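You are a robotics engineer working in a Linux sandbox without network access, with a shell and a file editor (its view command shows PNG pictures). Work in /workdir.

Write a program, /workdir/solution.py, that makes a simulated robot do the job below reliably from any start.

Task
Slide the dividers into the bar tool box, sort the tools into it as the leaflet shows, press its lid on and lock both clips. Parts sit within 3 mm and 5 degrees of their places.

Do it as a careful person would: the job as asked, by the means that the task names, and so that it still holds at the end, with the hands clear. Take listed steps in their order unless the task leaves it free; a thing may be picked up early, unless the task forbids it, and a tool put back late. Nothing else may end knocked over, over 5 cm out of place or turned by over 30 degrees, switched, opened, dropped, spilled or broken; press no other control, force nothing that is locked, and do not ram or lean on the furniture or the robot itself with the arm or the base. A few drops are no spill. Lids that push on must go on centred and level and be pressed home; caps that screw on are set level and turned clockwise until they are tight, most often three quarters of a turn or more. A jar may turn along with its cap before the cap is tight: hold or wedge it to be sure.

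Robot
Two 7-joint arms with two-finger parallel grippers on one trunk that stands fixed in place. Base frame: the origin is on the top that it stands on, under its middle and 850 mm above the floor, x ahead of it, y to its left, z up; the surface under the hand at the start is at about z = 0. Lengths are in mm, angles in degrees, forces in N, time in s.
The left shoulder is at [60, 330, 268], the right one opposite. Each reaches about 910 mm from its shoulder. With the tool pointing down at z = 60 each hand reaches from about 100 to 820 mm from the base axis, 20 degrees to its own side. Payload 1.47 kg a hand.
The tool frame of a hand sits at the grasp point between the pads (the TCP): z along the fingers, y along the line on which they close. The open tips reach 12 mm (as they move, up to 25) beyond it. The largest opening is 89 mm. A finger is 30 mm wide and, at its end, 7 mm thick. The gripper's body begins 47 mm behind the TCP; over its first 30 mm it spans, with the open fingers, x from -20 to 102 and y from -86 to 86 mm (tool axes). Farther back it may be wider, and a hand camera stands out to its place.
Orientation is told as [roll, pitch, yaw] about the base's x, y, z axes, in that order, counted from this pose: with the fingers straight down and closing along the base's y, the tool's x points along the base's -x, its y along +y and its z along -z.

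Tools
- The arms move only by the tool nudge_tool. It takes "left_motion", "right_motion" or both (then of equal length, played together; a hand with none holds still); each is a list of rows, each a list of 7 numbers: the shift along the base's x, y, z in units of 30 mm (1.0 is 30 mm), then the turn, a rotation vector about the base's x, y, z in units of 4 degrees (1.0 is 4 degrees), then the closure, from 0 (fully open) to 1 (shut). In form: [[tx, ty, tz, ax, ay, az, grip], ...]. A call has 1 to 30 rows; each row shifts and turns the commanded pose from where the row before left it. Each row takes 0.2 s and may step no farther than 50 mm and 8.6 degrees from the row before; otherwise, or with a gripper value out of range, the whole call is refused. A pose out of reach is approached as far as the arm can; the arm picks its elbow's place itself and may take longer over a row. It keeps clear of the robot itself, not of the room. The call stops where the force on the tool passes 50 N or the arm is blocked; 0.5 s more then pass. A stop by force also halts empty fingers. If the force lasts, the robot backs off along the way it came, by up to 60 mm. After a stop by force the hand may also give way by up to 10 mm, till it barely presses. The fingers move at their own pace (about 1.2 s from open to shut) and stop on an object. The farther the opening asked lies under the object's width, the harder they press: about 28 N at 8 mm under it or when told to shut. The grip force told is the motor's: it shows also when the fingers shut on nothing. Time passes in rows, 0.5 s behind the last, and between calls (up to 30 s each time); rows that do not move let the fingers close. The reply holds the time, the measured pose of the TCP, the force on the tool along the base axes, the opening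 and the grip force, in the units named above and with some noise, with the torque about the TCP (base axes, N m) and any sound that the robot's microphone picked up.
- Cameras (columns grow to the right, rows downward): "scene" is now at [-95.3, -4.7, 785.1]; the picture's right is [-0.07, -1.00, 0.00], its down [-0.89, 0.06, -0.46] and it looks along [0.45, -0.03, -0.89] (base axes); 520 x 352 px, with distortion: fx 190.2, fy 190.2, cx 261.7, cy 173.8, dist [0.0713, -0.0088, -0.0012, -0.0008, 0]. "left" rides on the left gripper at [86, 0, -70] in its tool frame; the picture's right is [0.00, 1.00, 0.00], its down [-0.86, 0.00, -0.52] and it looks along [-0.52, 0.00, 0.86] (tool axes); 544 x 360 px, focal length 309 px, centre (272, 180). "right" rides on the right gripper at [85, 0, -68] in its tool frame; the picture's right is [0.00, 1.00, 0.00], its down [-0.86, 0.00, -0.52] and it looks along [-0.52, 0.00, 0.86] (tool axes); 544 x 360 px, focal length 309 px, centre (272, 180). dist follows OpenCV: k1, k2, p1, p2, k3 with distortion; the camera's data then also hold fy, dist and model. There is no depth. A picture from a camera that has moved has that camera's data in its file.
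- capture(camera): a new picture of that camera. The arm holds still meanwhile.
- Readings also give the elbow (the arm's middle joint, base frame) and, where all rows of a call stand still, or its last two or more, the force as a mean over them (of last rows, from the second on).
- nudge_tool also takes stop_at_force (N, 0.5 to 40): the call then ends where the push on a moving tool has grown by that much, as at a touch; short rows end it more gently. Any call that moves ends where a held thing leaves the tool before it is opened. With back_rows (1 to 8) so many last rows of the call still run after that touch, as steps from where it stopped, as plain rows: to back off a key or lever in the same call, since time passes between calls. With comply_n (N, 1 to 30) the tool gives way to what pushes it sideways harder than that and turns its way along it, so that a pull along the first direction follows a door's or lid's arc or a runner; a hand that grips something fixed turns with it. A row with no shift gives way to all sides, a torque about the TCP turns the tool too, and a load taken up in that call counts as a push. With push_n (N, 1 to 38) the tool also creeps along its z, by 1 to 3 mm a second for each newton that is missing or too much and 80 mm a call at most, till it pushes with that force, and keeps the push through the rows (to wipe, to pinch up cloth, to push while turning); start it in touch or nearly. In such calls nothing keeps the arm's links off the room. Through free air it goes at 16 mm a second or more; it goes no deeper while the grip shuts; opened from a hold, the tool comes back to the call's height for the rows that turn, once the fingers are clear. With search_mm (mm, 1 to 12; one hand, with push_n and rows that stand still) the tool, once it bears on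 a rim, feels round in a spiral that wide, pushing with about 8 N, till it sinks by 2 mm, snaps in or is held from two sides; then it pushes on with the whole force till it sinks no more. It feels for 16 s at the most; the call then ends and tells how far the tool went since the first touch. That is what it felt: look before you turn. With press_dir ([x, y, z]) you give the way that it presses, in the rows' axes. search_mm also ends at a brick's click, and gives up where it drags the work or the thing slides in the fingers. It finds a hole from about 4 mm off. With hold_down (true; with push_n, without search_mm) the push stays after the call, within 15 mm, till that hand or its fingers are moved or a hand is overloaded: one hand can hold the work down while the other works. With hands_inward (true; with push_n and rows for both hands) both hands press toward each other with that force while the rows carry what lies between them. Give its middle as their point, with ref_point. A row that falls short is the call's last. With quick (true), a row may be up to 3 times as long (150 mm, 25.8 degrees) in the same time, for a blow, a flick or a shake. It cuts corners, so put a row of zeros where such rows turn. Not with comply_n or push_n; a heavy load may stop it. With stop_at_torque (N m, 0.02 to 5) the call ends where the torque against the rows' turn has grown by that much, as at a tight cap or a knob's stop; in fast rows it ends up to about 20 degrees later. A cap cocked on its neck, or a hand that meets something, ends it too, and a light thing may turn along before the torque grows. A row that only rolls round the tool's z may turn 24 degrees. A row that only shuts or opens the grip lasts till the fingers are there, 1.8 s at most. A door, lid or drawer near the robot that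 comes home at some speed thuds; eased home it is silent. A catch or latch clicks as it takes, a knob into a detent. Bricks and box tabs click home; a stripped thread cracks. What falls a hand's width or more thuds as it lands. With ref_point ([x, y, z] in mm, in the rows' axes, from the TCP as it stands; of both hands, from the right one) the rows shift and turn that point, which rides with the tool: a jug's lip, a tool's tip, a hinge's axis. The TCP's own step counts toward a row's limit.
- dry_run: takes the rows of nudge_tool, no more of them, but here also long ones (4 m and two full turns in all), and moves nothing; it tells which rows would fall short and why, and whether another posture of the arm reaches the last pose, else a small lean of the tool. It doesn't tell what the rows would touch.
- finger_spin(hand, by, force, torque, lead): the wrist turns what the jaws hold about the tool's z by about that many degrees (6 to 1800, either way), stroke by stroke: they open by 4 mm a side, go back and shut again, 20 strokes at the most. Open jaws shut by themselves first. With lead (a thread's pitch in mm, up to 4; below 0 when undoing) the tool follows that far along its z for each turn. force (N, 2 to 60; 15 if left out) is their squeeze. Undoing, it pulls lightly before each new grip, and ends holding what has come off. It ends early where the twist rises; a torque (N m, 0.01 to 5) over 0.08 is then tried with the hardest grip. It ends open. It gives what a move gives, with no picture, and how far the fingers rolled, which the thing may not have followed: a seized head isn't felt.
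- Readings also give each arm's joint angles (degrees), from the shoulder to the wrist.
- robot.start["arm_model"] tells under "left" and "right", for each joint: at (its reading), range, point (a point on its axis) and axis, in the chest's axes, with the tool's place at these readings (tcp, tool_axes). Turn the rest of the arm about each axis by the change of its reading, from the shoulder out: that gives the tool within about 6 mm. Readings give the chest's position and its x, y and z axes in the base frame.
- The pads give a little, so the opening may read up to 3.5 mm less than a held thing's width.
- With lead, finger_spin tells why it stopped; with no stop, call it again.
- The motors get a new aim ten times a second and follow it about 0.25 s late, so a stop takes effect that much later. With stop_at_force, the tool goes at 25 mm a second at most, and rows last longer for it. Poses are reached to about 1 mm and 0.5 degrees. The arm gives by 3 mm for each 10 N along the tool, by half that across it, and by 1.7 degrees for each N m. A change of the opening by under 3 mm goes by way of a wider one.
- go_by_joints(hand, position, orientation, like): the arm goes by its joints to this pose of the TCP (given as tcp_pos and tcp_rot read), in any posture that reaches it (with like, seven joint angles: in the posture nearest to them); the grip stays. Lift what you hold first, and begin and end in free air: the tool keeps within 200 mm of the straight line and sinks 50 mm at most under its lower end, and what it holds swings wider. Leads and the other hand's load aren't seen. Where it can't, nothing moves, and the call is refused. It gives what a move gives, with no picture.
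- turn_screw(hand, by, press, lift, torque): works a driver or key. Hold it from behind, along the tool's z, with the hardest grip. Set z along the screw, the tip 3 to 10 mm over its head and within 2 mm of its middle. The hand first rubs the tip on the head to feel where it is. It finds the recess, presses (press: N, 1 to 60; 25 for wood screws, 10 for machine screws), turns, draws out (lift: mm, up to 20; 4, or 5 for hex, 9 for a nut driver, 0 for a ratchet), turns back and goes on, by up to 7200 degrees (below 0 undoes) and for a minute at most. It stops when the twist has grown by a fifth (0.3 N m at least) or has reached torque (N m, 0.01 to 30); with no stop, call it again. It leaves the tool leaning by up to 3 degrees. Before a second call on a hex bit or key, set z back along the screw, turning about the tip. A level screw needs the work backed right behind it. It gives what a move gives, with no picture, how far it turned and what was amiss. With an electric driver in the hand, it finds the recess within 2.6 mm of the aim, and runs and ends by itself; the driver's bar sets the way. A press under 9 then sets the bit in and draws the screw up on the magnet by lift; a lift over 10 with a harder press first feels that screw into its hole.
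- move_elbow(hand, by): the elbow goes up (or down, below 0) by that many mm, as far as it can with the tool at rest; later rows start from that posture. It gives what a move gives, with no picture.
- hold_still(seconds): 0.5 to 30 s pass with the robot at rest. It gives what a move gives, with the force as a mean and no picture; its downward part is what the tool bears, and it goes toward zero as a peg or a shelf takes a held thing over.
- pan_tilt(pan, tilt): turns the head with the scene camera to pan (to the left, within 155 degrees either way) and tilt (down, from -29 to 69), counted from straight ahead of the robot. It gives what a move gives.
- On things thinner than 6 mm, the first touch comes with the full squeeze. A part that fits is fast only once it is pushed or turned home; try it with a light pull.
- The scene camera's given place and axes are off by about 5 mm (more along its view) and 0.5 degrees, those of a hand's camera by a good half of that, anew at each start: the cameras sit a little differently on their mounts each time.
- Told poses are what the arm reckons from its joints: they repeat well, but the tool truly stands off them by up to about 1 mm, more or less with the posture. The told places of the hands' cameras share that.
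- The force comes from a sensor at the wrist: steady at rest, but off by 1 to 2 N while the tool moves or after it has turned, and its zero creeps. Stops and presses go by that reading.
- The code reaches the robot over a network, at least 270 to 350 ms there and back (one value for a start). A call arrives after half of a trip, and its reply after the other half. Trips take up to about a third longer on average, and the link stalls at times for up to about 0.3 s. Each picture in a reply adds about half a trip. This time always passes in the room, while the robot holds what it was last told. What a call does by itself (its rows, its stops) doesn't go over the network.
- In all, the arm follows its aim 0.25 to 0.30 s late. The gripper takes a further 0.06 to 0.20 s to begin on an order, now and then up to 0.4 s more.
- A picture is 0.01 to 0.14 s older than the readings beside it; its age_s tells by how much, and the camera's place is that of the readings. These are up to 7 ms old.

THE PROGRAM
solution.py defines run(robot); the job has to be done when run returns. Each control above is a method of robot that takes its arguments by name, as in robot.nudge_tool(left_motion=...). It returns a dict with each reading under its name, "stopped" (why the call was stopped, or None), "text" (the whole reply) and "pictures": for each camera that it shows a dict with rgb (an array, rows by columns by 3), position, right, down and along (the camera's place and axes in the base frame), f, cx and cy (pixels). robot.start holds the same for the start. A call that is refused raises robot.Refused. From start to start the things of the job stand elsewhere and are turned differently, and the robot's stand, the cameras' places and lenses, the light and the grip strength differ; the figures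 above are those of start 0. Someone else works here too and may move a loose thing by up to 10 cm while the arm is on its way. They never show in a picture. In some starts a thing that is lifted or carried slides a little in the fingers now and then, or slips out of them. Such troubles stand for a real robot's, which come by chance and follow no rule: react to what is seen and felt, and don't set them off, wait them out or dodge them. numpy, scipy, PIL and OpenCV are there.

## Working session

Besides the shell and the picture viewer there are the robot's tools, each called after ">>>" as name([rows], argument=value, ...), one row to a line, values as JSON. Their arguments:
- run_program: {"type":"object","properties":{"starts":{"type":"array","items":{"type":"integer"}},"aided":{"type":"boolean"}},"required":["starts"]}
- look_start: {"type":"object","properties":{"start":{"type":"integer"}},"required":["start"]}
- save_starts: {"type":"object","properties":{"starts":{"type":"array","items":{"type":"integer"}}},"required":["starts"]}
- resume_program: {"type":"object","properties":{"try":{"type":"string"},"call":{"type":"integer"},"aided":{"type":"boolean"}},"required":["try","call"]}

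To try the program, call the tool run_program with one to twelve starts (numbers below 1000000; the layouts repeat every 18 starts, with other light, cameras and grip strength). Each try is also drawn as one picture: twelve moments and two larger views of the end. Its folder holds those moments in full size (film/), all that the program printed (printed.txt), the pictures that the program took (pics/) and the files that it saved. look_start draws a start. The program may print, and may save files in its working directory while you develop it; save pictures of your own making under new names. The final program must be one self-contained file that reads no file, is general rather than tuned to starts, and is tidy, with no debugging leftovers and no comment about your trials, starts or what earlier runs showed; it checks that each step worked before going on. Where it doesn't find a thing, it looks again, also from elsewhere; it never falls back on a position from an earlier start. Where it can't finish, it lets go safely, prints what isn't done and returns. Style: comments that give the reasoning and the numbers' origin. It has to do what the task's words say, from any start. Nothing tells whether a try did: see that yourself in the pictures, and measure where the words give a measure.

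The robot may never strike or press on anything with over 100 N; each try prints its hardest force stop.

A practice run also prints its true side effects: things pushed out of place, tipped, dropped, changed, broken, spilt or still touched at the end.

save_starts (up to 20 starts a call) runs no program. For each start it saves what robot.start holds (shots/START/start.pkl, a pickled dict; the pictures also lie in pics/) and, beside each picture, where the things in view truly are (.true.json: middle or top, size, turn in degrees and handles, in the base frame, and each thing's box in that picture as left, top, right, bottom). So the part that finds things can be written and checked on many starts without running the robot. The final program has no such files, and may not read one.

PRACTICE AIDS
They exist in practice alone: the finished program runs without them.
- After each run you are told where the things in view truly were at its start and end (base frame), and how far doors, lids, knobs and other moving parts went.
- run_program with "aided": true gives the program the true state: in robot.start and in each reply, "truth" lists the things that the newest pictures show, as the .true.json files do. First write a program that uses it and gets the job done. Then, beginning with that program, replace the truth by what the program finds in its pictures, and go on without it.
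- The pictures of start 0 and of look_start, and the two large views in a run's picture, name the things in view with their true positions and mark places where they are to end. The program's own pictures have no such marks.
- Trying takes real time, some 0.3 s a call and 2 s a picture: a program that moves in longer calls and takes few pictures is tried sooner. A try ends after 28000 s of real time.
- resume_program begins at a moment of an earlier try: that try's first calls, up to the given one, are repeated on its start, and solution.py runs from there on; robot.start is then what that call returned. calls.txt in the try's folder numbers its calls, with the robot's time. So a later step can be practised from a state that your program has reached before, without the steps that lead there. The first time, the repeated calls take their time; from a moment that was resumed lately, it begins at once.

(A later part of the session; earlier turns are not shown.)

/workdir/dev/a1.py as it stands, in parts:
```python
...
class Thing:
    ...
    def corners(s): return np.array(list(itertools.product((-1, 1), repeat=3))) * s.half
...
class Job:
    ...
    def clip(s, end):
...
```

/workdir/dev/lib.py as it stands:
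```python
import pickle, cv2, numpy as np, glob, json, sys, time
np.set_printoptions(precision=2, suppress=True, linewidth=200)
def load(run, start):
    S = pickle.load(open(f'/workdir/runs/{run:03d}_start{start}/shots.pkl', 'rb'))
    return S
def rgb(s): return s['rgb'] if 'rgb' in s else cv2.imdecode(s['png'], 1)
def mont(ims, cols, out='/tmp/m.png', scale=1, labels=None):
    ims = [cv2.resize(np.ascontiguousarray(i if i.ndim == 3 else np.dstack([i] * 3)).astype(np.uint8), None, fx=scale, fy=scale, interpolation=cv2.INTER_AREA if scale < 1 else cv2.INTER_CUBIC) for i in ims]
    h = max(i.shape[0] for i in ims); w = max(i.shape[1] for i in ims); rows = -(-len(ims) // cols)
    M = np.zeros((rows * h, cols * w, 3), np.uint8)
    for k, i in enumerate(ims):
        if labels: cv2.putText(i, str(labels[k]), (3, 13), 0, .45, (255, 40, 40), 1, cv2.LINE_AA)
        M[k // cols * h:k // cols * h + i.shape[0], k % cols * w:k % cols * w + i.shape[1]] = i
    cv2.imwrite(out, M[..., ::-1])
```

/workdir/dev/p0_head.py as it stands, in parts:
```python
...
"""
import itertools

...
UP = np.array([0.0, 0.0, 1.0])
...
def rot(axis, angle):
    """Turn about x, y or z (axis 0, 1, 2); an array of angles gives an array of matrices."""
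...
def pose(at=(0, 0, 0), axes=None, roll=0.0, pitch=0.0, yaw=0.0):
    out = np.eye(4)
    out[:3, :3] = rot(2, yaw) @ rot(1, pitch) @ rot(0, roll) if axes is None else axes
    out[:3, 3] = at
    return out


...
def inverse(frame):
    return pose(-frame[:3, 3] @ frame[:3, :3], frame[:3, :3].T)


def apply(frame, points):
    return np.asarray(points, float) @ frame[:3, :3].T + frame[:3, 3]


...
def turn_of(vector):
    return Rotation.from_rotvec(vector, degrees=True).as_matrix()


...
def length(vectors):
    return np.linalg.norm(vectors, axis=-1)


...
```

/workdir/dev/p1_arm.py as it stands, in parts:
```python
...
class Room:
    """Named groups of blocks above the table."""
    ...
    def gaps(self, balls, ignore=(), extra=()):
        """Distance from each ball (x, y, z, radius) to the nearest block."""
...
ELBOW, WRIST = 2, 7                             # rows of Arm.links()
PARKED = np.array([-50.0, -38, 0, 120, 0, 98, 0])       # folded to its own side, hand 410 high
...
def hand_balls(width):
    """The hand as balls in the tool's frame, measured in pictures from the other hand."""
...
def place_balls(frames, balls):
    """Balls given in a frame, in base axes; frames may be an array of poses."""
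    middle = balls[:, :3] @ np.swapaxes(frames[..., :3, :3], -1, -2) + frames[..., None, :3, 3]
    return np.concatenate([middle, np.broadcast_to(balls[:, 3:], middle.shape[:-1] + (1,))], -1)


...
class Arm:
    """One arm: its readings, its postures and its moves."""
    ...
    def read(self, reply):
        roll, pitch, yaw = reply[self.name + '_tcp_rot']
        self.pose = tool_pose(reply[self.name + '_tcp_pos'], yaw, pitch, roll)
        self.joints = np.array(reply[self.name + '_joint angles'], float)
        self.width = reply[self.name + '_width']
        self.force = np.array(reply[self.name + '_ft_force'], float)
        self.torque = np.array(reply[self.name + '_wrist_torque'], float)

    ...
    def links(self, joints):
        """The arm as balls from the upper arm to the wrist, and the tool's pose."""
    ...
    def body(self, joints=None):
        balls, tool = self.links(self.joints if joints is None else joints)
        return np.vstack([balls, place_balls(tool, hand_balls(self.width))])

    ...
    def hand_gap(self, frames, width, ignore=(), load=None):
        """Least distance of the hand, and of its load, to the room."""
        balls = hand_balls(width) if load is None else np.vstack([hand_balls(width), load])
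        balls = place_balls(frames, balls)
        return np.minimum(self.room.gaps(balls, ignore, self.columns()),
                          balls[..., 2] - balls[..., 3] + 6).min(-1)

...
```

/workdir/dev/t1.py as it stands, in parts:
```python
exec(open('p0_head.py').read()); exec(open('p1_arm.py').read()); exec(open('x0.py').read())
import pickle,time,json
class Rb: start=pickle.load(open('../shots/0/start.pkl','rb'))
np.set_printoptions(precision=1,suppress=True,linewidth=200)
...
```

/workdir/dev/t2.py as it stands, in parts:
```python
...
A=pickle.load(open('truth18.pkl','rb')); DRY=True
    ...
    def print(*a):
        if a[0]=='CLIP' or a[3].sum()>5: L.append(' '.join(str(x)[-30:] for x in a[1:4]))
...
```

View /tmp/m.png

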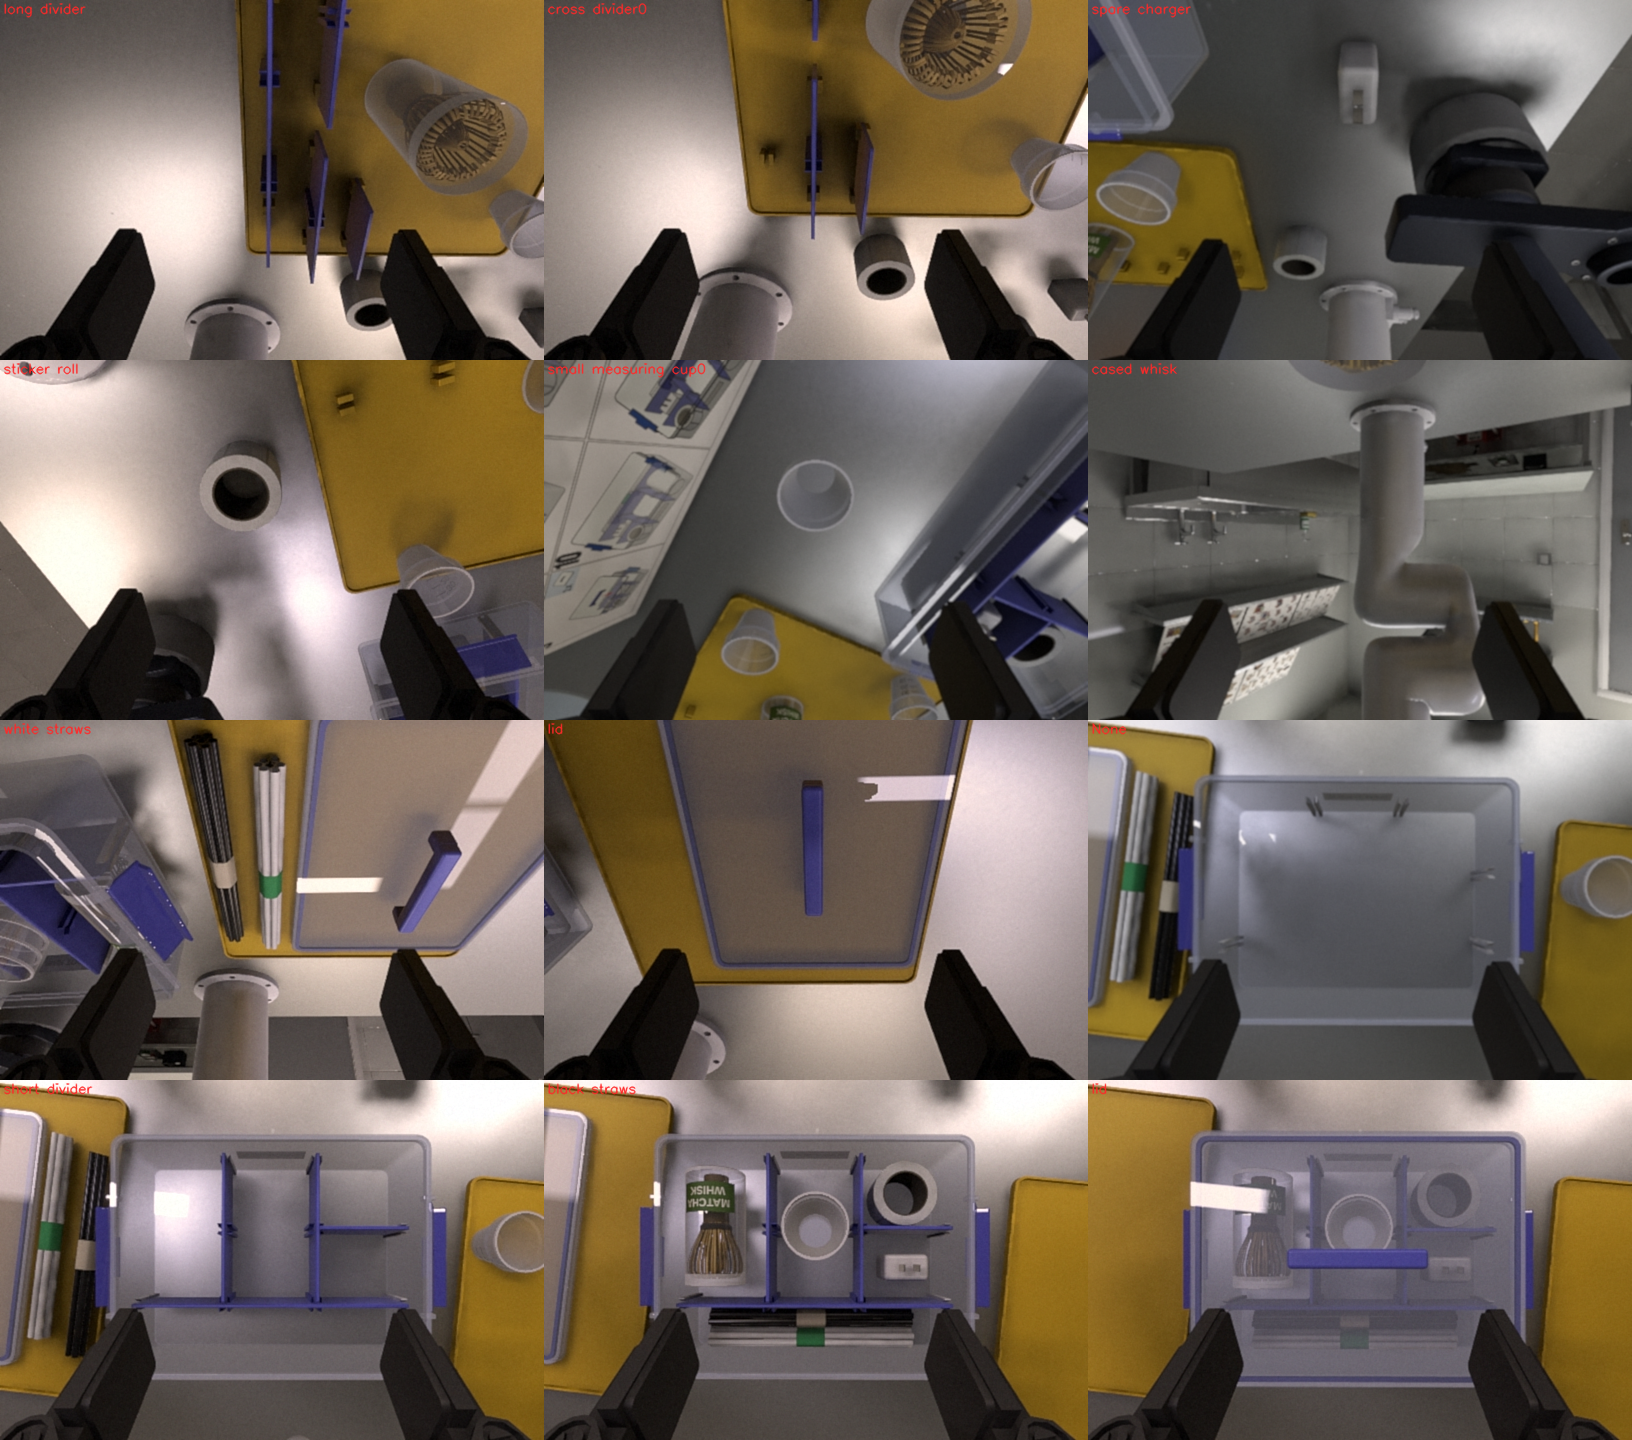

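```bash
cd /workdir/dev; cat t2.py | head -30; cat > t3.py <<'EOF'
from lib import *
import re
exec(open('p0_head.py').read()+open('p1_arm.py').read())
class R: start=pickle.load(open('../shots/0/start.pkl','rb'))
room=Room(); A={n:Arm(R,n,room) for n in('left','right')}; A['left'].other=A['right']; A['right'].other=A['left']
seen=set(); ok=[]
def info(a,q):
    B=a.body(q); O=a.other.body(PARKED); d=length(B[:,None,:3]-O[None,:,:3])-B[:,None,3]-O[None,:,3]; i,j=np.unravel_index(d.argmin(),d.shape)
    sh=length(B[:,:3]-a.other.shoulder); w=B[WRIST,:3]; T=a.links(q)[1]
    return round(d.min()),int(i),int(j),'hand-col',round(float(a.hand_gap(T,89))),'wrist-sh',round(sh[WRIST]),round(sh[8]),'mast',round(room.gaps(B).min()), 'x0',T[:3,3].round()
for k in range(1,13):
    for l in open(f'../runs/017_start{k}/log.txt'):
        if 'REFUSED' in l:
            d=eval(l[l.index('{'):]); key=tuple(np.round(d['like']))
            if key in seen: continue
            seen.add(key); print(k,d['hand'][0],np.round(d['like']).astype(int),*info(A[d['hand']],np.array(d['like'])))
        elif 'go_by' in l:
            q=np.array(eval(re.search(r' q(\[.*?\])',l)[1]),float); a=A['left' if 'go_by l' in l else 'right']
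            if q[0]>68 and q[1]>3: ok.append((k,a.name[0],q,info(a,q)))
print('ok')
for o in sorted(ok,key=lambda o:o[3][0])[:12]: print(o[0],o[1],o[2],*o[3])
EOF
python t3.py; grep -h "MOVED\|START" ../runs/017_start*/log.txt | cut -c1-170
```

```text
for f in ('p0_head','p1_arm','a1'): exec(open(f+'.py').read())
import pickle,time
np.set_printoptions(precision=1,suppress=True,linewidth=200)
A=pickle.load(open('truth18.pkl','rb')); DRY=True
_p=print
for st in range(18):
    class Rb: start=pickle.load(open(f'../shots/{st}/start.pkl','rb'))
    job=Job(Rb); job.know(A[st]); t0=time.time(); L=[]
    def print(*a):
        if a[0]=='CLIP' or a[3].sum()>5: L.append(' '.join(str(x)[-30:] for x in a[1:4]))
    for th,pl in job.steps():
        try: job.choose(th,pl,job.arms)
        except Trouble as e: L.append('!!!'+str(e))
        del job.room.groups[th.name]
    for e in (0,180):
        try: job.clip(e)
        except Trouble as e: L.append('!!!'+str(e))
    _p(st,round(time.time()-t0,1),' '.join(' | '.join(L).split()).replace('small measuring ','').replace(' divider',''))
1 l [ 72   9   5 117  -1  55 -16] 87 78 0 hand-col 43 wrist-sh 307 254 mast 99 x0 [ 172. -152.  169.]
1 r [ 90   5 -11 127  43  34 100] 59 73 0 hand-col 37 wrist-sh 312 278 mast 69 x0 [104. 200. 177.]
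4 r [ 75  30  -2  85   1  66 -32] 94 7 0 hand-col 50 wrist-sh 263 240 mast 104 x0 [233. 256. 179.]
4 l [78 27 -3 94  2 59 74] 77 7 0 hand-col 51 wrist-sh 246 214 mast 98 x0 [ 212. -239.  148.]
4 l [ 82  19  -3 108 -24  52  94] 31 8 0 hand-col 41 wrist-sh 250 191 mast 83 x0 [ 224. -202.  152.]
5 r [-110  -73   59  158 -125  -86  -94] 243 2 1 hand-col 17 wrist-sh 800 732 mast 123 x0 [ 255. -359.  149.]
7 r [ 83   4  -4 121  19  54  84] 70 74 0 hand-col 50 wrist-sh 317 265 mast 78 x0 [102. 149. 178.]
8 r [ 76  17  -9 135 -26 -49  62] 43 61 0 hand-col 17 wrist-sh 349 323 mast 121 x0 [185. 267. 276.]
8 r [ 75  27  -2  89   1  64 -18] 94 65 0 hand-col 44 wrist-sh 269 242 mast 108 x0 [230. 243. 179.]
8 l [ 37 -18   0 136 -12  36 -24] 354 7 2 hand-col 253 wrist-sh 574 565 mast 246 x0 [451.  62. 278.]
8 l [ 70  -6   9 131 -12  69 -40] 108 8 1 hand-col 83 wrist-sh 366 300 mast 78 x0 [179. -21. 181.]
8 l [ 41 -20  -5 130 -22  42 -16] 359 7 2 hand-col 309 wrist-sh 601 589 mast 253 x0 [474.  81. 338.]
10 l [ 77  30   0  82  -7  84 -22] 69 8 0 hand-col 44 wrist-sh 250 211 mast 95 x0 [ 215. -191.  181.]
11 r [76 28 -1 87  0 65 74] 79 74 0 hand-col 44 wrist-sh 256 228 mast 101 x0 [214. 254. 180.]
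11 r [ 87  14  -4 109   1  57  32] 27 78 0 hand-col 3 wrist-sh 265 209 mast 65 x0 [126. 193. 169.]
ok
10 l [ 70.  59.  19.  42. -16.  81.  83.] 55 7 0 hand-col 23 wrist-sh 199 194 mast 68 x0 [ 212. -355.  148.]
8 l [ 84.  14.  -5. 102. -20.  87. 140.] 61 7 2 hand-col 85 wrist-sh 292 234 mast 88 x0 [226. -90. 217.]
8 l [ 84.  14.  -5. 102. -20.  87. 140.] 61 7 2 hand-col 85 wrist-sh 292 234 mast 88 x0 [226. -90. 217.]
8 l [ 83.  14.  -4. 102. -20.  87. 141.] 62 7 2 hand-col 86 wrist-sh 292 234 mast 89 x0 [226. -90. 217.]
8 l [ 83.  14.  -4. 102. -20.  87. 140.] 62 7 2 hand-col 86 wrist-sh 292 234 mast 89 x0 [226. -90. 217.]
2 l [ 80.  12.  -2. 108. -36.  61. 102.] 63 8 0 hand-col 82 wrist-sh 295 237 mast 96 x0 [ 274. -173.  222.]
8 l [ 80.  14.  -1. 102. -21.  87. 141.] 65 7 2 hand-col 87 wrist-sh 293 236 mast 93 x0 [230. -90. 217.]
6 r [ 72.  12.   7. 109.   5.  73.  23.] 67 78 0 hand-col 62 wrist-sh 293 236 mast 98 x0 [128. 126. 178.]
2 r [ 74.  10.   4. 114.  -1.  56.   4.] 76 72 0 hand-col 58 wrist-sh 299 247 mast 96 x0 [167. 164. 173.]
7 l [ 78.  16.  -3. 103.  -5.  78. -18.] 86 8 0 hand-col 74 wrist-sh 292 242 mast 108 x0 [ 201. -118.  180.]
8 r [ 89.   9. -13. 108.  23.   7.  27.] 86 7 2 hand-col 96 wrist-sh 321 341 mast 98 x0 [237. 330. 388.]
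10 r [ 77.  16.  -2. 105.   1.  59.  75.] 86 74 0 hand-col 64 wrist-sh 288 247 mast 110 x0 [197. 193. 178.]
START [('tool box leaflet', [624.0, 7.0, 133.0], -93.0), ('water pitcher lid', [616.0, 488.0, 288.0], -111.0)]
START [('water pitcher lid', [566.0, 388.0, 288.0], -111.0), ('right tool tray', [289.0, -478.0, 5.0], -90.0)]
MOVED low small measuring cup2 (array([-9., 54.,  0.]), array([0., 0., 0.]))
START [('tool box leaflet', [591.0, -80.0, 133.0], -93.0), ('water pitcher lid', [566.0, 438.0, 288.0], -111.0), ('right tool tray', [280.0, -424.0, 5.0], -88.0)]
BOXMOVED inspect [ 0. 20.  0.]
BOXMOVED inspect [ -3. -19.   0.]
START [('tool box leaflet', [634.0, -166.0, 133.0], -90.0), ('right tool tray', [325.0, -473.0, 5.0], -93.0), ('water pitcher lid', [616.0, 388.0, 288.0], -111.0)]
START [('tool box leaflet', [681.0, -99.0, 133.0], -92.0), ('right tool tray', [317.0, -469.0, 5.0], -91.0), ('water pitcher lid', [616.0, 388.0, 288.0], -111.0)]
START [('right tool tray', [311.0, -467.0, 5.0], -101.0), ('water pitcher lid', [616.0, 388.0, 288.0], -111.0)]
START [('water pitcher lid', [616.0, 538.0, 288.0], -111.0)]
MOVED low sticker roll (array([-35.,  86.,   0.]), array([0., 0., 0.]))
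START [('right tool tray', [338.0, -478.0, 5.0], -87.0), ('water pitcher lid', [616.0, 388.0, 288.0], -111.0)]
START [('left tool tray', [345.0, 255.0, 10.0], -90.0), ('water pitcher lid', [616.0, 488.0, 288.0], -111.0)]
START [('left tool tray', [345.0, 255.0, 10.0], -90.0), ('water pitcher lid', [616.0, 488.0, 288.0], -111.0)]
BOXMOVED inspect [23.  3.  0.]
START [('water pitcher lid', [616.0, 488.0, 288.0], -111.0)]
START [('water pitcher lid', [616.0, 488.0, 288.0], -111.0)]
```

```bash
cd /workdir/dev; python -c "
from lib import *
ims=[];lab=[]
for st in (9,):
    S=load(6,st); print([(s['tag'],s['hand'][0],np.round(s['position']).astype(int).tolist(),np.round(s['along'],1).tolist()) for s in S if 'fing' not in s['tag']])
    I=[s for s in S if 'surv' in s['tag']]
    ims+=[rgb(s) for s in I]
mont(ims[:9],3)
T=pickle.load(open('truth18.pkl','rb'))
P=np.array([x['centre'][:2] for k in range(18) for x in T[k] if x['name'] in('spare charger','sticker roll','small measuring cup','cased whisk')])
print(np.histogram2d(P[:,0],P[:,1],[np.arange(0,601,100),np.arange(-300,601,100)])[0].astype(int))
"
```

```text
[('scene', 's', [-94, 0, 786], [0.5, 0.0, -0.9]), ('s', 'l', [342, 546, 430], [-0.1, -0.1, -1.0]), ('s', 'l', [401, 360, 430], [-0.0, -0.0, -1.0]), ('s', 'l', [421, 100, 430], [0.0, 0.0, -1.0]), ('s', 'l', [258, 56, 430], [-0.3, 0.1, -0.9]), ('box', 'l', [380, -61, 329], [-0.0, 0.0, -1.0]), ('box', 'l', [428, -207, 300], [-0.2, 0.5, -0.9]), ('box', 'l', [528, -12, 299], [-0.5, -0.2, -0.9]), ('cal', 'l', [595, -45, 400], [-0.0, 0.0, -1.0]), ('cal', 'l', [595, -173, 400], [-0.0, 0.3, -0.9]), ('cal', 'l', [413, -151, 400], [0.4, 0.3, -0.9]), ('fin', 'l', [390, -107, 290], [0.8, 0.2, -0.6]), ('fin', 'l', [390, -107, 289], [0.8, 0.2, -0.6]), ('fin', 'l', [390, -107, 289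], [0.8, 0.2, -0.6]), ('s', 'r', [339, -546, 430], [-0.1, 0.1, -1.0]), ('s', 'r', [399, -360, 430], [0.0, -0.0, -1.0]), ('s', 'r', [419, -99, 430], [-0.0, -0.0, -1.0]), ('s', 'r', [256, -56, 431], [-0.3, -0.1, -0.9]), ('box', 'r', [377, -58, 330], [0.0, -0.0, -1.0]), ('box', 'r', [330, 88, 301], [0.2, -0.5, -0.9]), ('box', 'r', [525, -12, 301], [-0.5, -0.2, -0.9]), ('cal', 'r', [593, -45, 401], [-0.0, -0.0, -1.0]), ('cal', 'r', [592, 84, 400], [0.0, -0.3, -0.9]), ('cal', 'r', [410, 61, 400], [0.4, -0.3, -0.9]), ('cal', 'r', [604, -106, 400], [-0.0, 0.2, -1.0]), ('fin', 'r', [387, 18, 290], [0.8, -0.2, -0.6]), ('fin', 'r', [388, 18, 290], [0.8, -0.2, -0.6]), ('fin', 'r', [388, 18, 290], [0.8, -0.2, -0.6])]Traceback (most recent call last):
  File "<string>", line 8, in <module>
    mont(ims[:9],3)
    ~~~~^^^^^^^^^^^
  File "/workdir/dev/lib.py", line 9, in mont
    h = max(i.shape[0] for i in ims); w = max(i.shape[1] for i in ims); rows = -(-len(ims) // cols)
ValueError: max() iterable argument is empty
```

View /tmp/m.png

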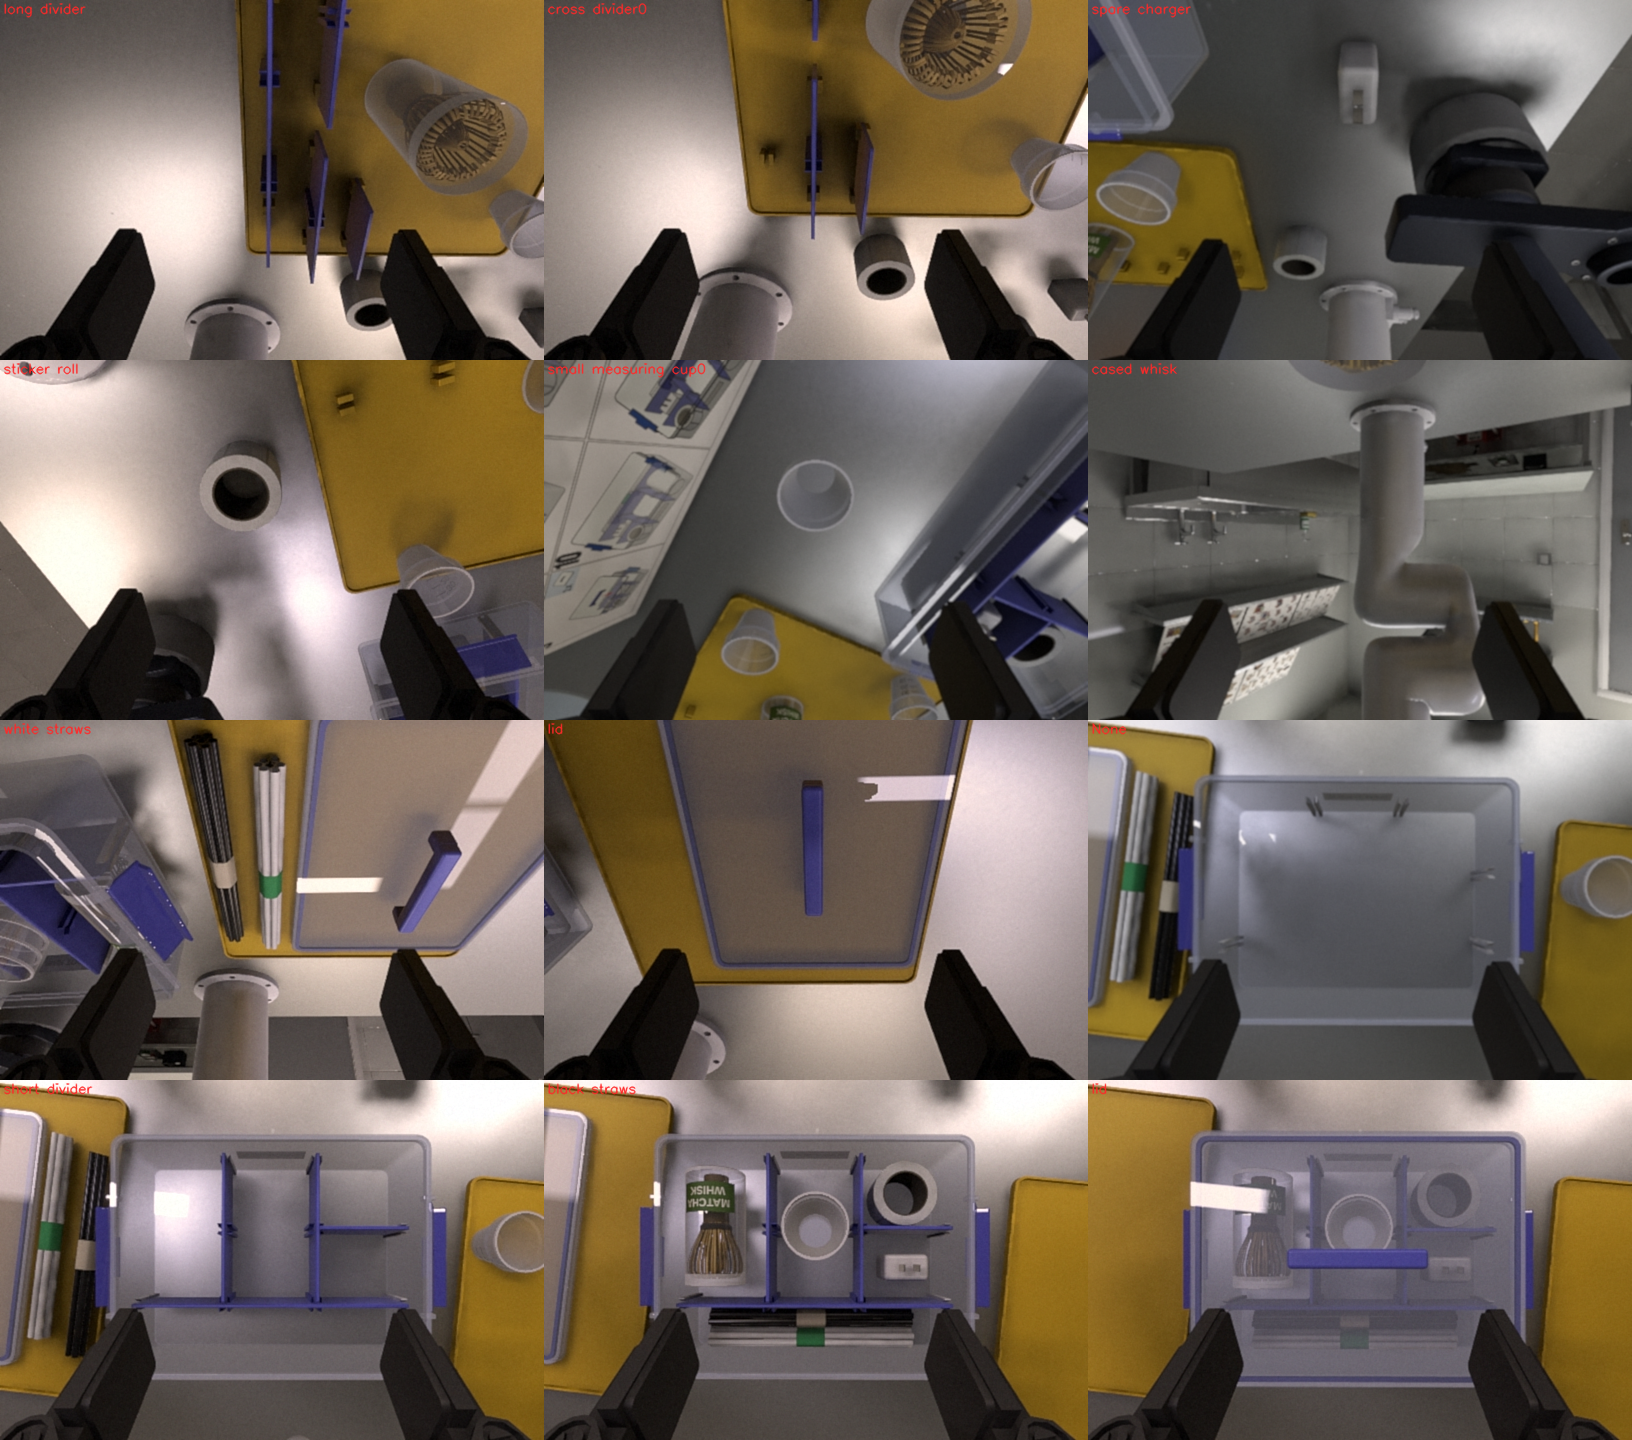

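```bash
cd /workdir/dev; rm /tmp/m.png; python -c "
from lib import *
S=load(6,9)
mont([rgb(s) for s in S if s['tag'] in('s','scene')],3,scale=.8)
T=pickle.load(open('truth18.pkl','rb'))
P=np.array([x['centre'][:2] for k in range(18) for x in T[k] if x['name'] in('spare charger','sticker roll','small measuring cup','cased whisk')])
print(np.histogram2d(P[:,0],P[:,1],[np.arange(0,601,100),np.arange(-300,601,100)])[0].astype(int))
"
```

```text
[[ 0  1  0  3  6  2  0  0  0]
 [ 1  1  3  6  5  1  0  0  0]
 [ 0  0  1  6  7  5  2  3  1]
 [ 0  0  2  4  6  2  3  4  1]
 [ 0  0  2  4 10  7  0  0  0]
 [ 0  2  0  1  1  5  0  0  0]]
```

View /tmp/m.png

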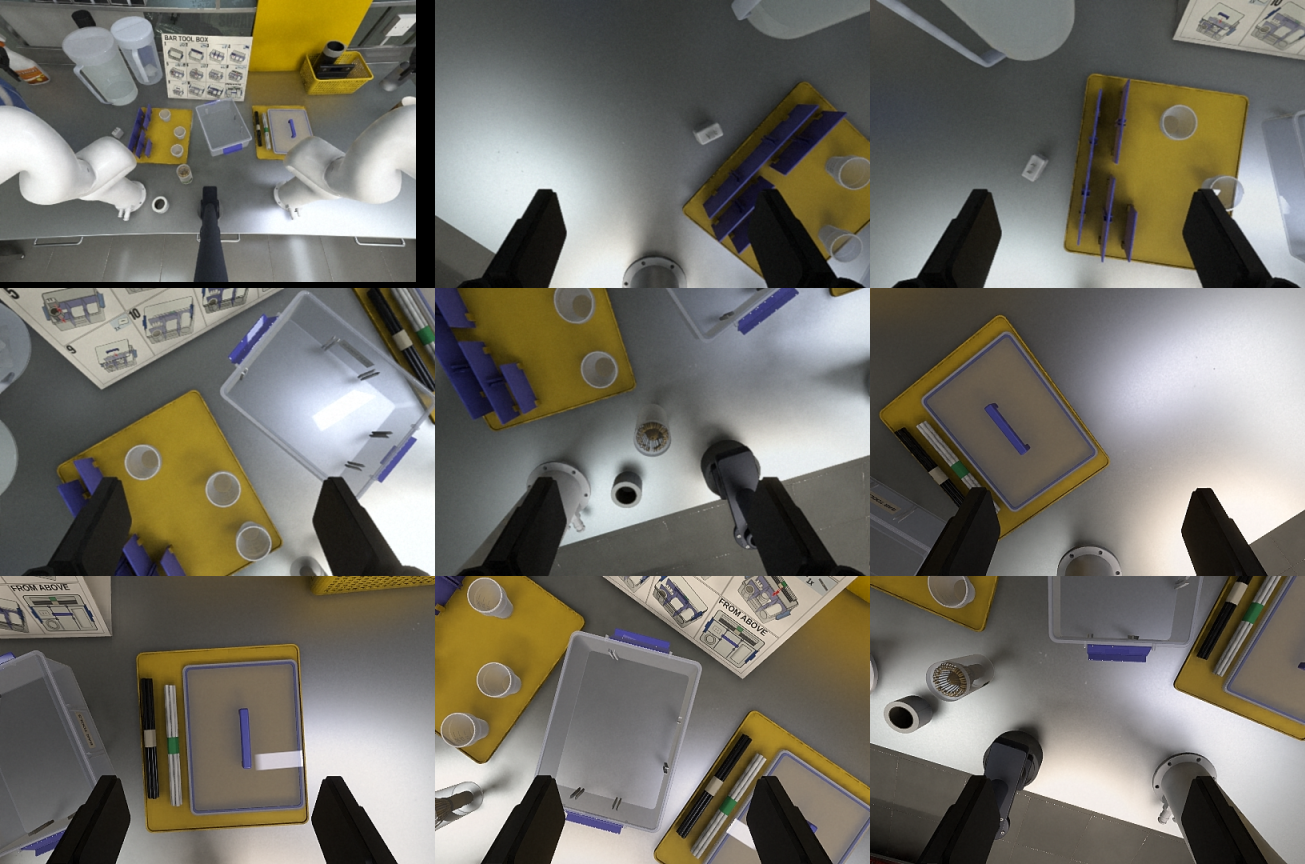

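```bash
cd /workdir/dev
cat > p2_eye.py <<'EOF'
# ---------------------------------------------------------------------------------------------
# Seeing.  A thing is known by the outlines of a few convex pieces.  Most things are clear or
# white and the steel table glares, so only the direction of an edge counts, not its contrast.
# Pixels and directions in a picture are complex numbers: column + i row.
# ---------------------------------------------------------------------------------------------

# What is larger inside an outline than outside it, as weights of red, green and blue.
ANY = None
BLUE, GREEN, YELLOW = (-0.3, -0.3, 0.6), (-0.5, 0.8, -0.3), (0.3, 0.3, -0.6)
LIGHT, DARK = (0.1, 0.1, 0.2), (-0.15, -0.15, -0.05)

Piece = collections.namedtuple('Piece', 'corners cue weight', defaults=(ANY, 1.0))


def ring(radius, *heights):
    turn = np.exp(2j * np.pi * np.arange(24) / 24) * radius * 1.005
    return np.array([(p.real, p.imag, z) for p in turn for z in heights])


def slab(xs, ys, zs):
    """The corners of a cuboid; a single number stands for plus and minus that much."""
    spans = [(-s, s) if np.isscalar(s) else s for s in (xs, ys, zs)]
    return np.array(list(itertools.product(*spans)), float)


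def sample(image, pixels):
    flat = pixels.astype(np.complex64).reshape(len(pixels), -1)
    values = cv2.remap(image, flat.real.copy(), flat.imag.copy(), cv2.INTER_LINEAR)
    return values.reshape(pixels.shape + image.shape[2:])


class View:
    """A picture and its camera; `mount` corrects the camera's told pose and may be improved."""

    def __init__(self, picture, mount=np.eye(4), hidden=()):
        self.rgb = cv2.GaussianBlur(picture['rgb'].astype(np.float32), (0, 0), 0.8)
        axes = np.array([picture['right'], picture['down'], picture['along']]).T
        self.told = pose(picture['position'], Rotation.from_matrix(axes).as_matrix())
        self.mount = mount
        self.focal, self.centre = picture['f'], picture['cx'] - 0.5 + 1j * (picture['cy'] - 0.5)
        self.dist = picture.get('dist')
        # Most of any picture is plain, so the median slope is that of the grain.
        self.grain = max(float(np.median(length(self.rgb[:, 2:] - self.rgb[:, :-2]))) / 2, 0.8)
        self.open = np.pad(np.ones(np.subtract(self.rgb.shape[:2], 8), np.uint8), 4)
        for ball in hidden:
            at, size = self.project(ball[:3]), (ball[3] + 6) * self.scale(ball[:3])
            if abs(at) < 2000:
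                cv2.circle(self.open, (int(at.real), int(at.imag)), int(size), 0, -1)

    def project(self, points, mount=None):
        local = apply(inverse(self.told @ (self.mount if mount is None else mount)), points)
        p = (local[..., 0] + 1j * local[..., 1]) / np.maximum(local[..., 2], 1)
        if self.dist is not None:
            k1, k2, p1, p2, k3 = self.dist
            r2, skew = np.minimum(abs(p) ** 2, 2.5), p2 + 1j * p1
            p = p * (1 + r2 * (k1 + r2 * (k2 + r2 * k3))) + 2 * skew * r2 + np.conj(skew) * p * p
        return self.centre + self.focal * p

    def scale(self, point):
        """Pixels to the millimetre."""
        return self.focal / max((point - self.told[:3, 3]) @ self.told[:3, 2], 30)

    def shows(self, pixels):
        return sample(self.open, pixels) > 0

    def outline(self, piece, frame):
        """Points of a piece's outline that are in view, their pixels and outward directions."""
        pixels = self.project(apply(frame, piece.corners))
        start = cv2.convexHull(np.float32([pixels.real, pixels.imag]).T, returnPoints=False)[:, 0]
        end = np.roll(start, -1)
        sides = pixels[end] - pixels[start] + 1e-6
        counts = (24 / len(sides) + 48 * abs(sides) / abs(sides).sum()).astype(int)
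        side = np.repeat(np.arange(len(sides)), counts)
        share = np.concatenate([np.arange(1, n + 1) / (n + 1) for n in counts])[:, None]
        points = piece.corners[start[side]] * (1 - share) + piece.corners[end[side]] * share
        pixels = self.project(apply(frame, points))
        shown = self.shows(pixels)
        outward = -1j * sides[side] / abs(sides[side])
        return points[shown], pixels[shown], outward[shown], piece.weight / len(points)

    def slopes(self, cue, pixels, outward):
        """How steep the picture is across an outline, and from 0 to 1 how like an edge."""
        steps = outward[..., None] * np.array([-0.7 + 1j, -0.7 - 1j, 0.7 + 1j, 0.7 - 1j])
        a, b, c, d = np.moveaxis(sample(self.rgb, pixels[..., None] + steps), -2, 0)
        across, along = (a + b - c - d) / 2.8, (a + c - b - d) / 4
        across, along = [length(s) if cue is ANY else s @ cue for s in (across, along)]
        across = np.maximum(across, 0)
        return across, across ** 4 / (across ** 4 + (3 * along) ** 4 + (2 * self.grain) ** 4)

    def flow(self, cue, blur):
        """Each pixel's edge direction, shorter where it is faint; doubled if it has no sign."""
        image = self.rgb if cue is ANY else self.rgb @ np.float32(cue)
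        dx, dy = (cv2.Sobel(image, -1, *order, scale=-1 / 8) for order in ((1, 0), (0, 1)))
        if cue is ANY:
            xx, xy, yy = (cv2.transform(a * b, np.ones((1, 3)))
                          for a, b in ((dx, dx), (dx, dy), (dy, dy)))
            parts, faint = (xx - yy, 2 * xy, xx + yy), 4 * self.grain ** 2
        else:
            parts, faint = (dx, dy, cv2.magnitude(dx, dy)), self.grain
        x, y, size = (cv2.GaussianBlur(part, (0, 0), blur) for part in parts)
        return cv2.merge([x / (size + faint), y / (size + faint)])


def agreement(pieces, frame, views):
    """The share of a thing's outlines on which the pictures have a fitting edge."""
    found = shown = 0.0
    for view, piece in itertools.product(views, pieces):
        points, pixels, outward, weight = view.outline(piece, frame)
        if len(points):
            near = np.array([-1, 0, 1]) * max(0.7, 0.5 * view.scale(frame[:3, 3]))
            like = view.slopes(piece.cue, pixels[:, None] + outward[:, None] * near,
                               outward[:, None])[1]
            found += weight * like.max(1).sum()
            shown += weight * len(points)
    return found / max(shown, 0.35 * sum(piece.weight for piece in pieces))


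def fit(pieces, frame, views, free=(0, 1, 5), mount=None, reaches=(4, 2.5, 1.5, 1.5)):
    """Draw a thing's outlines onto the nearest edges, looking so many mm to either side.

    `free` lists what may change: shifts along (0 to 2) and turns about (3 to 5) the base's
    axes.  A `mount` that is given is improved too, in place.
    """
    def changed(values):
        change = np.zeros(12)
        change[unknown] = values
        return (pose(frame[:3, 3] + change[:3], turn_of(change[3:6]) @ frame[:3, :3]),
                None if mount is None else pose(change[6:9], turn_of(change[9:])))

    def misfit(values):
        moved, remount = changed(values)
        return np.concatenate([((view.project(apply(moved, points), remount) - edge) / outward).real
                               for view, points, edge, outward, _ in matches])

    unknown = list(free) + ([] if mount is None else list(range(6, 12)))
    # How far off the first guess may be; the last six are the scatter of the cameras' mounts.
    spread = np.array([3, 3, 3, 4, 4, 4, 2.5, 2.5, 5, 0.3, 0.3, 0.3])[unknown]
    values = np.zeros(len(unknown))
    for reach in reaches:
        matches = []
        for view in views:
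            found = [nearest_edges(view, piece, changed(values)[0], reach) for piece in pieces]
            if any(found):
                matches.append((view, *map(np.concatenate, zip(*filter(None, found)))))
        if not matches:
            break
        weight, off = np.concatenate([match[-1] for match in matches]), misfit(values)
        slope = np.array([misfit(values + step) - off for step in np.eye(len(values)) / 20]).T * 20
        for tolerance in np.array([1, 0.7, 0.5, 0.5]) * reach:
            pull = 40 * slope.T * weight / (1 + (off / tolerance) ** 2)
            step = -np.linalg.solve(pull @ slope + np.diag(spread ** -2.0),
                                    pull @ off + values / spread ** 2)
            values, off = values + step, off + slope @ step
        if mount is not None:
            mount[:] = changed(values)[1]
    return changed(values)[0]


def nearest_edges(view, piece, frame, reach):
    points, pixels, outward, weight = view.outline(piece, frame)
    if not len(points):
        return None
    steps = np.linspace(-1, 1, 21)
    reach = max(reach * view.scale(frame[:3, 3]), 2.0)
    steep, like = view.slopes(piece.cue, pixels[:, None] + outward[:, None] * reach * steps,
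                              outward[:, None])
    before, middle, after = steep[:, :-2], steep[:, 1:-1], steep[:, 2:]
    merit = (middle >= np.maximum(before, after)) * like[:, 1:-1]
    best = np.arange(len(points)), (merit * np.sqrt(middle) * (1.5 - steps[1:-1] ** 2)).argmax(1)
    peak = steps[1:-1][best[1]] + 0.05 * (after - before)[best] / np.maximum(
        (2 * middle - before - after)[best], 1e-3)
    return points, pixels + outward * reach * peak.clip(-1, 1), outward, weight * merit[best]


def search(pieces, start, views, radius, turns=(0,), count=1, step=3.0):
    """The likeliest poses of a thing, shifted level from `start` and turned by one of `turns`.

    The pictures' edges are laid onto the level of each piece's top, where those of the thing
    coincide, and the piece's plan is slid over them.
    """
    plans = [piece.corners @ start[:3, :3].T for piece in pieces]
    rim = int(max(length(plan[:, :2]).max() for plan in plans) / step) + 2
    nx, ny = (np.broadcast_to(radius, 2) // step).astype(int)
    grid = np.mgrid[-nx - rim:nx + rim + 1, -ny - rim:ny + rim + 1, 0:1][..., 0].transpose(1, 2, 0)
    layers = []
    for piece, plan in zip(pieces, plans):
        power = 2 if piece.cue is ANY else 1
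        level = grid * step + start[:3, 3] + UP * plan[:, 2].max()
        total, seen = 0, 0
        for view in views:
            pixels = view.project(level)
            flow = view.flow(piece.cue, max(0.5 * step * view.focal / view.told[2, 3], 0.6))
            x_axis = np.gradient(pixels, axis=0) + 1j * np.gradient(pixels, axis=1)
            shown = view.shows(pixels)
            total += shown * (sample(flow, pixels) @ [1, -1j]) * (x_axis / abs(x_axis)) ** power
            seen += shown
        hull = cv2.convexHull(np.float32(plan[:, :2]))[:, 0] @ [1, 1j]
        sides = np.roll(hull, -1) - hull
        marks = [(corner + side * (k + 0.5) / n, -1j * side / abs(side))
                 for corner, side in zip(hull, sides)
                 for n in [1 + int(20 * abs(side) / abs(sides).sum())] for k in range(n)]
        edges = total / (seen + 0.3) * piece.weight / len(marks)
        layers.append((np.float32(edges.real), np.float32(edges.imag), power, np.array(marks)))
    best = np.full((2 * nx + 1, 2 * ny + 1), -np.inf, np.float32)
    best_turn = np.zeros_like(best)
    for turn in turns:
        votes = np.zeros_like(best)
        for real, imag, power, marks in layers:
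            for point, outward in marks * np.exp(1j * np.radians(turn)):
                i, j = rim + round(point.real / step), rim + round(point.imag / step)
                window, wanted = np.s_[i:i + 2 * nx + 1, j:j + 2 * ny + 1], complex(outward ** power)
                votes += real[window] * wanted.real + imag[window] * wanted.imag
        best_turn[votes > best] = turn
        best = np.maximum(best, votes)
    peaks = np.argwhere(best == cv2.dilate(best, np.ones((7, 7))))
    peaks = peaks[np.argsort(-best[tuple(peaks.T)])[:count]]
    return [pose(start[:3, 3] + step * np.array([i - nx, j - ny, 0]),
                 rot(2, best_turn[i, j]) @ start[:3, :3]) for i, j in peaks]


EOF
sed -i 's/^import itertools/import collections\nimport itertools/; /gaussian_filter1d/d; /least_squares/d' p0_head.py
cat > vlib.py <<'EOF'
from lib import *
for f in ('p0_head','p1_arm','p2_eye'): exec(compile(open(f'/workdir/dev/{f}.py').read(), f, 'exec'))
def mkview(s, mount=None):
    p = dict(s, rgb=rgb(s))
    if s['hand'] == 'scene': return View(p)
    return View(p, np.eye(4) if mount is None else mount, place_balls(s['pose'], hand_balls(s['w'])[:-6]))
def draw(v, pieces, F, im=None, k=1, col=(255,0,0)):
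    if im is None: im = cv2.resize(np.clip(v.rgb,0,255).astype(np.uint8), None, fx=k, fy=k, interpolation=cv2.INTER_CUBIC)
    for p in pieces:
        for z in v.outline(p, F)[1]: cv2.circle(im, (int(((z.real+.5)*k-.5)*16), int(((z.imag+.5)*k-.5)*16)), 10, col, -1, cv2.LINE_AA, 4)
    return im
def crop(im, v, F, k, r):
    c = v.project(F[:3,3]); return cv2.getRectSubPix(im, (2*r, 2*r), (float(c.real*k), float(c.imag*k)))
def tpose(t): return pose(t['centre'], yaw=t.get('yaw', 0))
def rect(v, F, xs, ys, z, s):
    X, Y = np.meshgrid(np.arange(*xs, s), np.arange(ys[1], ys[0], -s))
    return sample(v.rgb, v.project(apply(F, np.dstack([X, Y, X*0+z])))).clip(0,255).astype(np.uint8)
EOF
python -c "
from vlib import *
S=load(6,9); print(S[1].keys(), {k:S[0][k] for k in S[0] if k not in('rgb','png','truth')}); print({k:S[1][k] for k in ('f','cx','cy','position','right')})
C=pickle.load(open('cal1.pkl','rb')); print(list(C.items())[:2])
"
```

```text
dict_keys(['position', 'right', 'down', 'along', 'f', 'cx', 'cy', 'age_s', 'rgb', 'tag', 'hand', 'truth', 'pose0', 'pose', 'w', 'q']) {'position': array([-93.9,   0. , 786.3]), 'right': array([ 0., -1.,  0.]), 'down': array([-0.88, -0.  , -0.47]), 'along': array([ 0.47,  0.  , -0.88]), 'f': 223.5, 'cx': 261.7, 'cy': 173.8, 'fy': 223.6, 'dist': array([ 0.07, -0.01, -0.  , -0.  ,  0.  ]), 'model': 'radial', 'age_s': 0.039, 'tag': 'scene', 'hand': 'scene'}
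{'f': 308.9, 'cx': 272.0, 'cy': 180.0, 'position': array([341.8, 546.5, 429.6]), 'right': array([ 0.61, -0.79, -0.  ])}
[('../runs/006_start0', (array([-0.47,  0.69,  4.04,  0.06, -0.3 , -0.04, -0.  ,  1.41, -0.54, -6.92, -0.03, -0.3 ,  0.37,  0.  ]), array([[ 0.14,  0.02, -0.  , -0.  , -0.01,  0.02,  0.  ,  0.03,  0.04,  0.  ,  0.  , -0.01,  0.02, -0.  ],
       [ 0.02,  0.18,  0.01,  0.01,  0.  , -0.01,  0.  , -0.03,  0.07,  0.01, -0.  ,  0.  , -0.01, -0.  ],
       [-0.  ,  0.01,  1.63, -0.  ,  0.  , -0.  , -0.  , -0.02,  0.02,  1.63,  0.  ,  0.  , -0.  ,  0.  ],
       [-0.  ,  0.01, -0.  ,  0.  ,  0.  , -0.  , -0.  , -0.  , -0.  ,  0.  , -0.  ,  0.  , -0.  , -0.  ],
       [-0.01,  0.  ,  0.  ,  0.  ,  0.  , -0.  ,  0.  , -0.01, -0.  ,  0.  , -0.  ,  0.  , -0.  ,  0.  ],
       [ 0.02, -0.01, -0.  , -0.  , -0.  ,  0.01,  0.  ,  0.02,  0.  , -0.  ,  0.  , -0.  ,  0.01, -0.  ],
       [ 0.  ,  0.  , -0.  , -0.  ,  0.  ,  0.  ,  0.  ,  0.  ,  0.  ,  0.  , -0.  , -0.  ,  0.  ,  0.  ],
       [ 0.03, -0.03, -0.02, -0.  , -0.01,  0.02,  0.  ,  0.09, -0.01, -0.02,  0.  , -0.01,  0.02,  0.  ],
       [ 0.04,  0.07,  0.02, -0.  , -0.  ,  0.  ,  0.  , -0.01,  0.12,  0.03,  0.  , -0.  ,  0.  , -0.  ],
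       [ 0.  ,  0.01,  1.63,  0.  ,  0.  , -0.  ,  0.  , -0.02,  0.03,  1.71,  0.  ,  0.  , -0.  , -0.  ],
       [ 0.  , -0.  ,  0.  , -0.  , -0.  ,  0.  , -0.  ,  0.  ,  0.  ,  0.  ,  0.  , -0.  ,  0.  , -0.  ],
       [-0.01,  0.  ,  0.  ,  0.  ,  0.  , -0.  , -0.  , -0.01, -0.  ,  0.  , -0.  ,  0.  , -0.  , -0.  ],
       [ 0.02, -0.01, -0.  , -0.  , -0.  ,  0.01,  0.  ,  0.02,  0.  , -0.  ,  0.  , -0.  ,  0.01, -0.  ],
       [-0.  , -0.  ,  0.  , -0.  ,  0.  , -0.  ,  0.  ,  0.  , -0.  , -0.  , -0.  , -0.  , -0.  ,  0.  ]]))), ('../runs/006_start1', (array([ 0.9 ,  1.26, -2.1 ,  0.18, -0.01, -0.27,  0.  , -2.45,  3.42,  0.59, -0.18, -0.23,  0.11,  0.  ]), array([[ 0.13,  0.02, -0.  , -0.  , -0.01,  0.02, -0.  ,  0.03,  0.03, -0.  ,  0.  , -0.01,  0.02, -0.  ],
       [ 0.02,  0.16,  0.01,  0.01,  0.  , -0.01,  0.  , -0.03,  0.06, -0.  , -0.  ,  0.  , -0.01, -0.  ],
       [-0.  ,  0.01,  1.74, -0.  ,  0.  ,  0.  , -0.  ,  0.01,  0.  ,  1.65,  0.  , -0.  ,  0.  ,  0.  ],
       [-0.  ,  0.01, -0.  ,  0.  ,  0.  , -0.  , -0.  , -0.  , -0.  , -0.  , -0.  ,  0.  , -0.  , -0.  ],
       [-0.01,  0.  ,  0.  ,  0.  ,  0.  , -0.  ,  0.  , -0.01, -0.  , -0.  , -0.  ,  0.  , -0.  ,  0.  ],
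       [ 0.02, -0.01,  0.  , -0.  , -0.  ,  0.01,  0.  ,  0.01,  0.  ,  0.  ,  0.  , -0.  ,  0.01, -0.  ],
       [-0.  ,  0.  , -0.  , -0.  ,  0.  ,  0.  ,  0.  ,  0.  ,  0.  ,  0.  , -0.  , -0.  ,  0.  ,  0.  ],
       [ 0.03, -0.03,  0.01, -0.  , -0.01,  0.01,  0.  ,  0.08, -0.01,  0.01,  0.  , -0.01,  0.01,  0.  ],
       [ 0.03,  0.06,  0.  , -0.  , -0.  ,  0.  ,  0.  , -0.01,  0.11, -0.  ,  0.  , -0.  ,  0.  , -0.  ],
       [-0.  , -0.  ,  1.65, -0.  , -0.  ,  0.  ,  0.  ,  0.01, -0.  ,  1.66, -0.  , -0.  ,  0.  , -0.  ],
       [ 0.  , -0.  ,  0.  , -0.  , -0.  ,  0.  , -0.  ,  0.  ,  0.  , -0.  ,  0.  , -0.  ,  0.  , -0.  ],
       [-0.01,  0.  , -0.  ,  0.  ,  0.  , -0.  , -0.  , -0.01, -0.  , -0.  , -0.  ,  0.  , -0.  , -0.  ],
       [ 0.02, -0.01,  0.  , -0.  , -0.  ,  0.01,  0.  ,  0.01,  0.  ,  0.  ,  0.  , -0.  ,  0.01, -0.  ],
       [-0.  , -0.  ,  0.  , -0.  ,  0.  , -0.  ,  0.  ,  0.  , -0.  , -0.  , -0.  , -0.  , -0.  ,  0.  ]])))]
```

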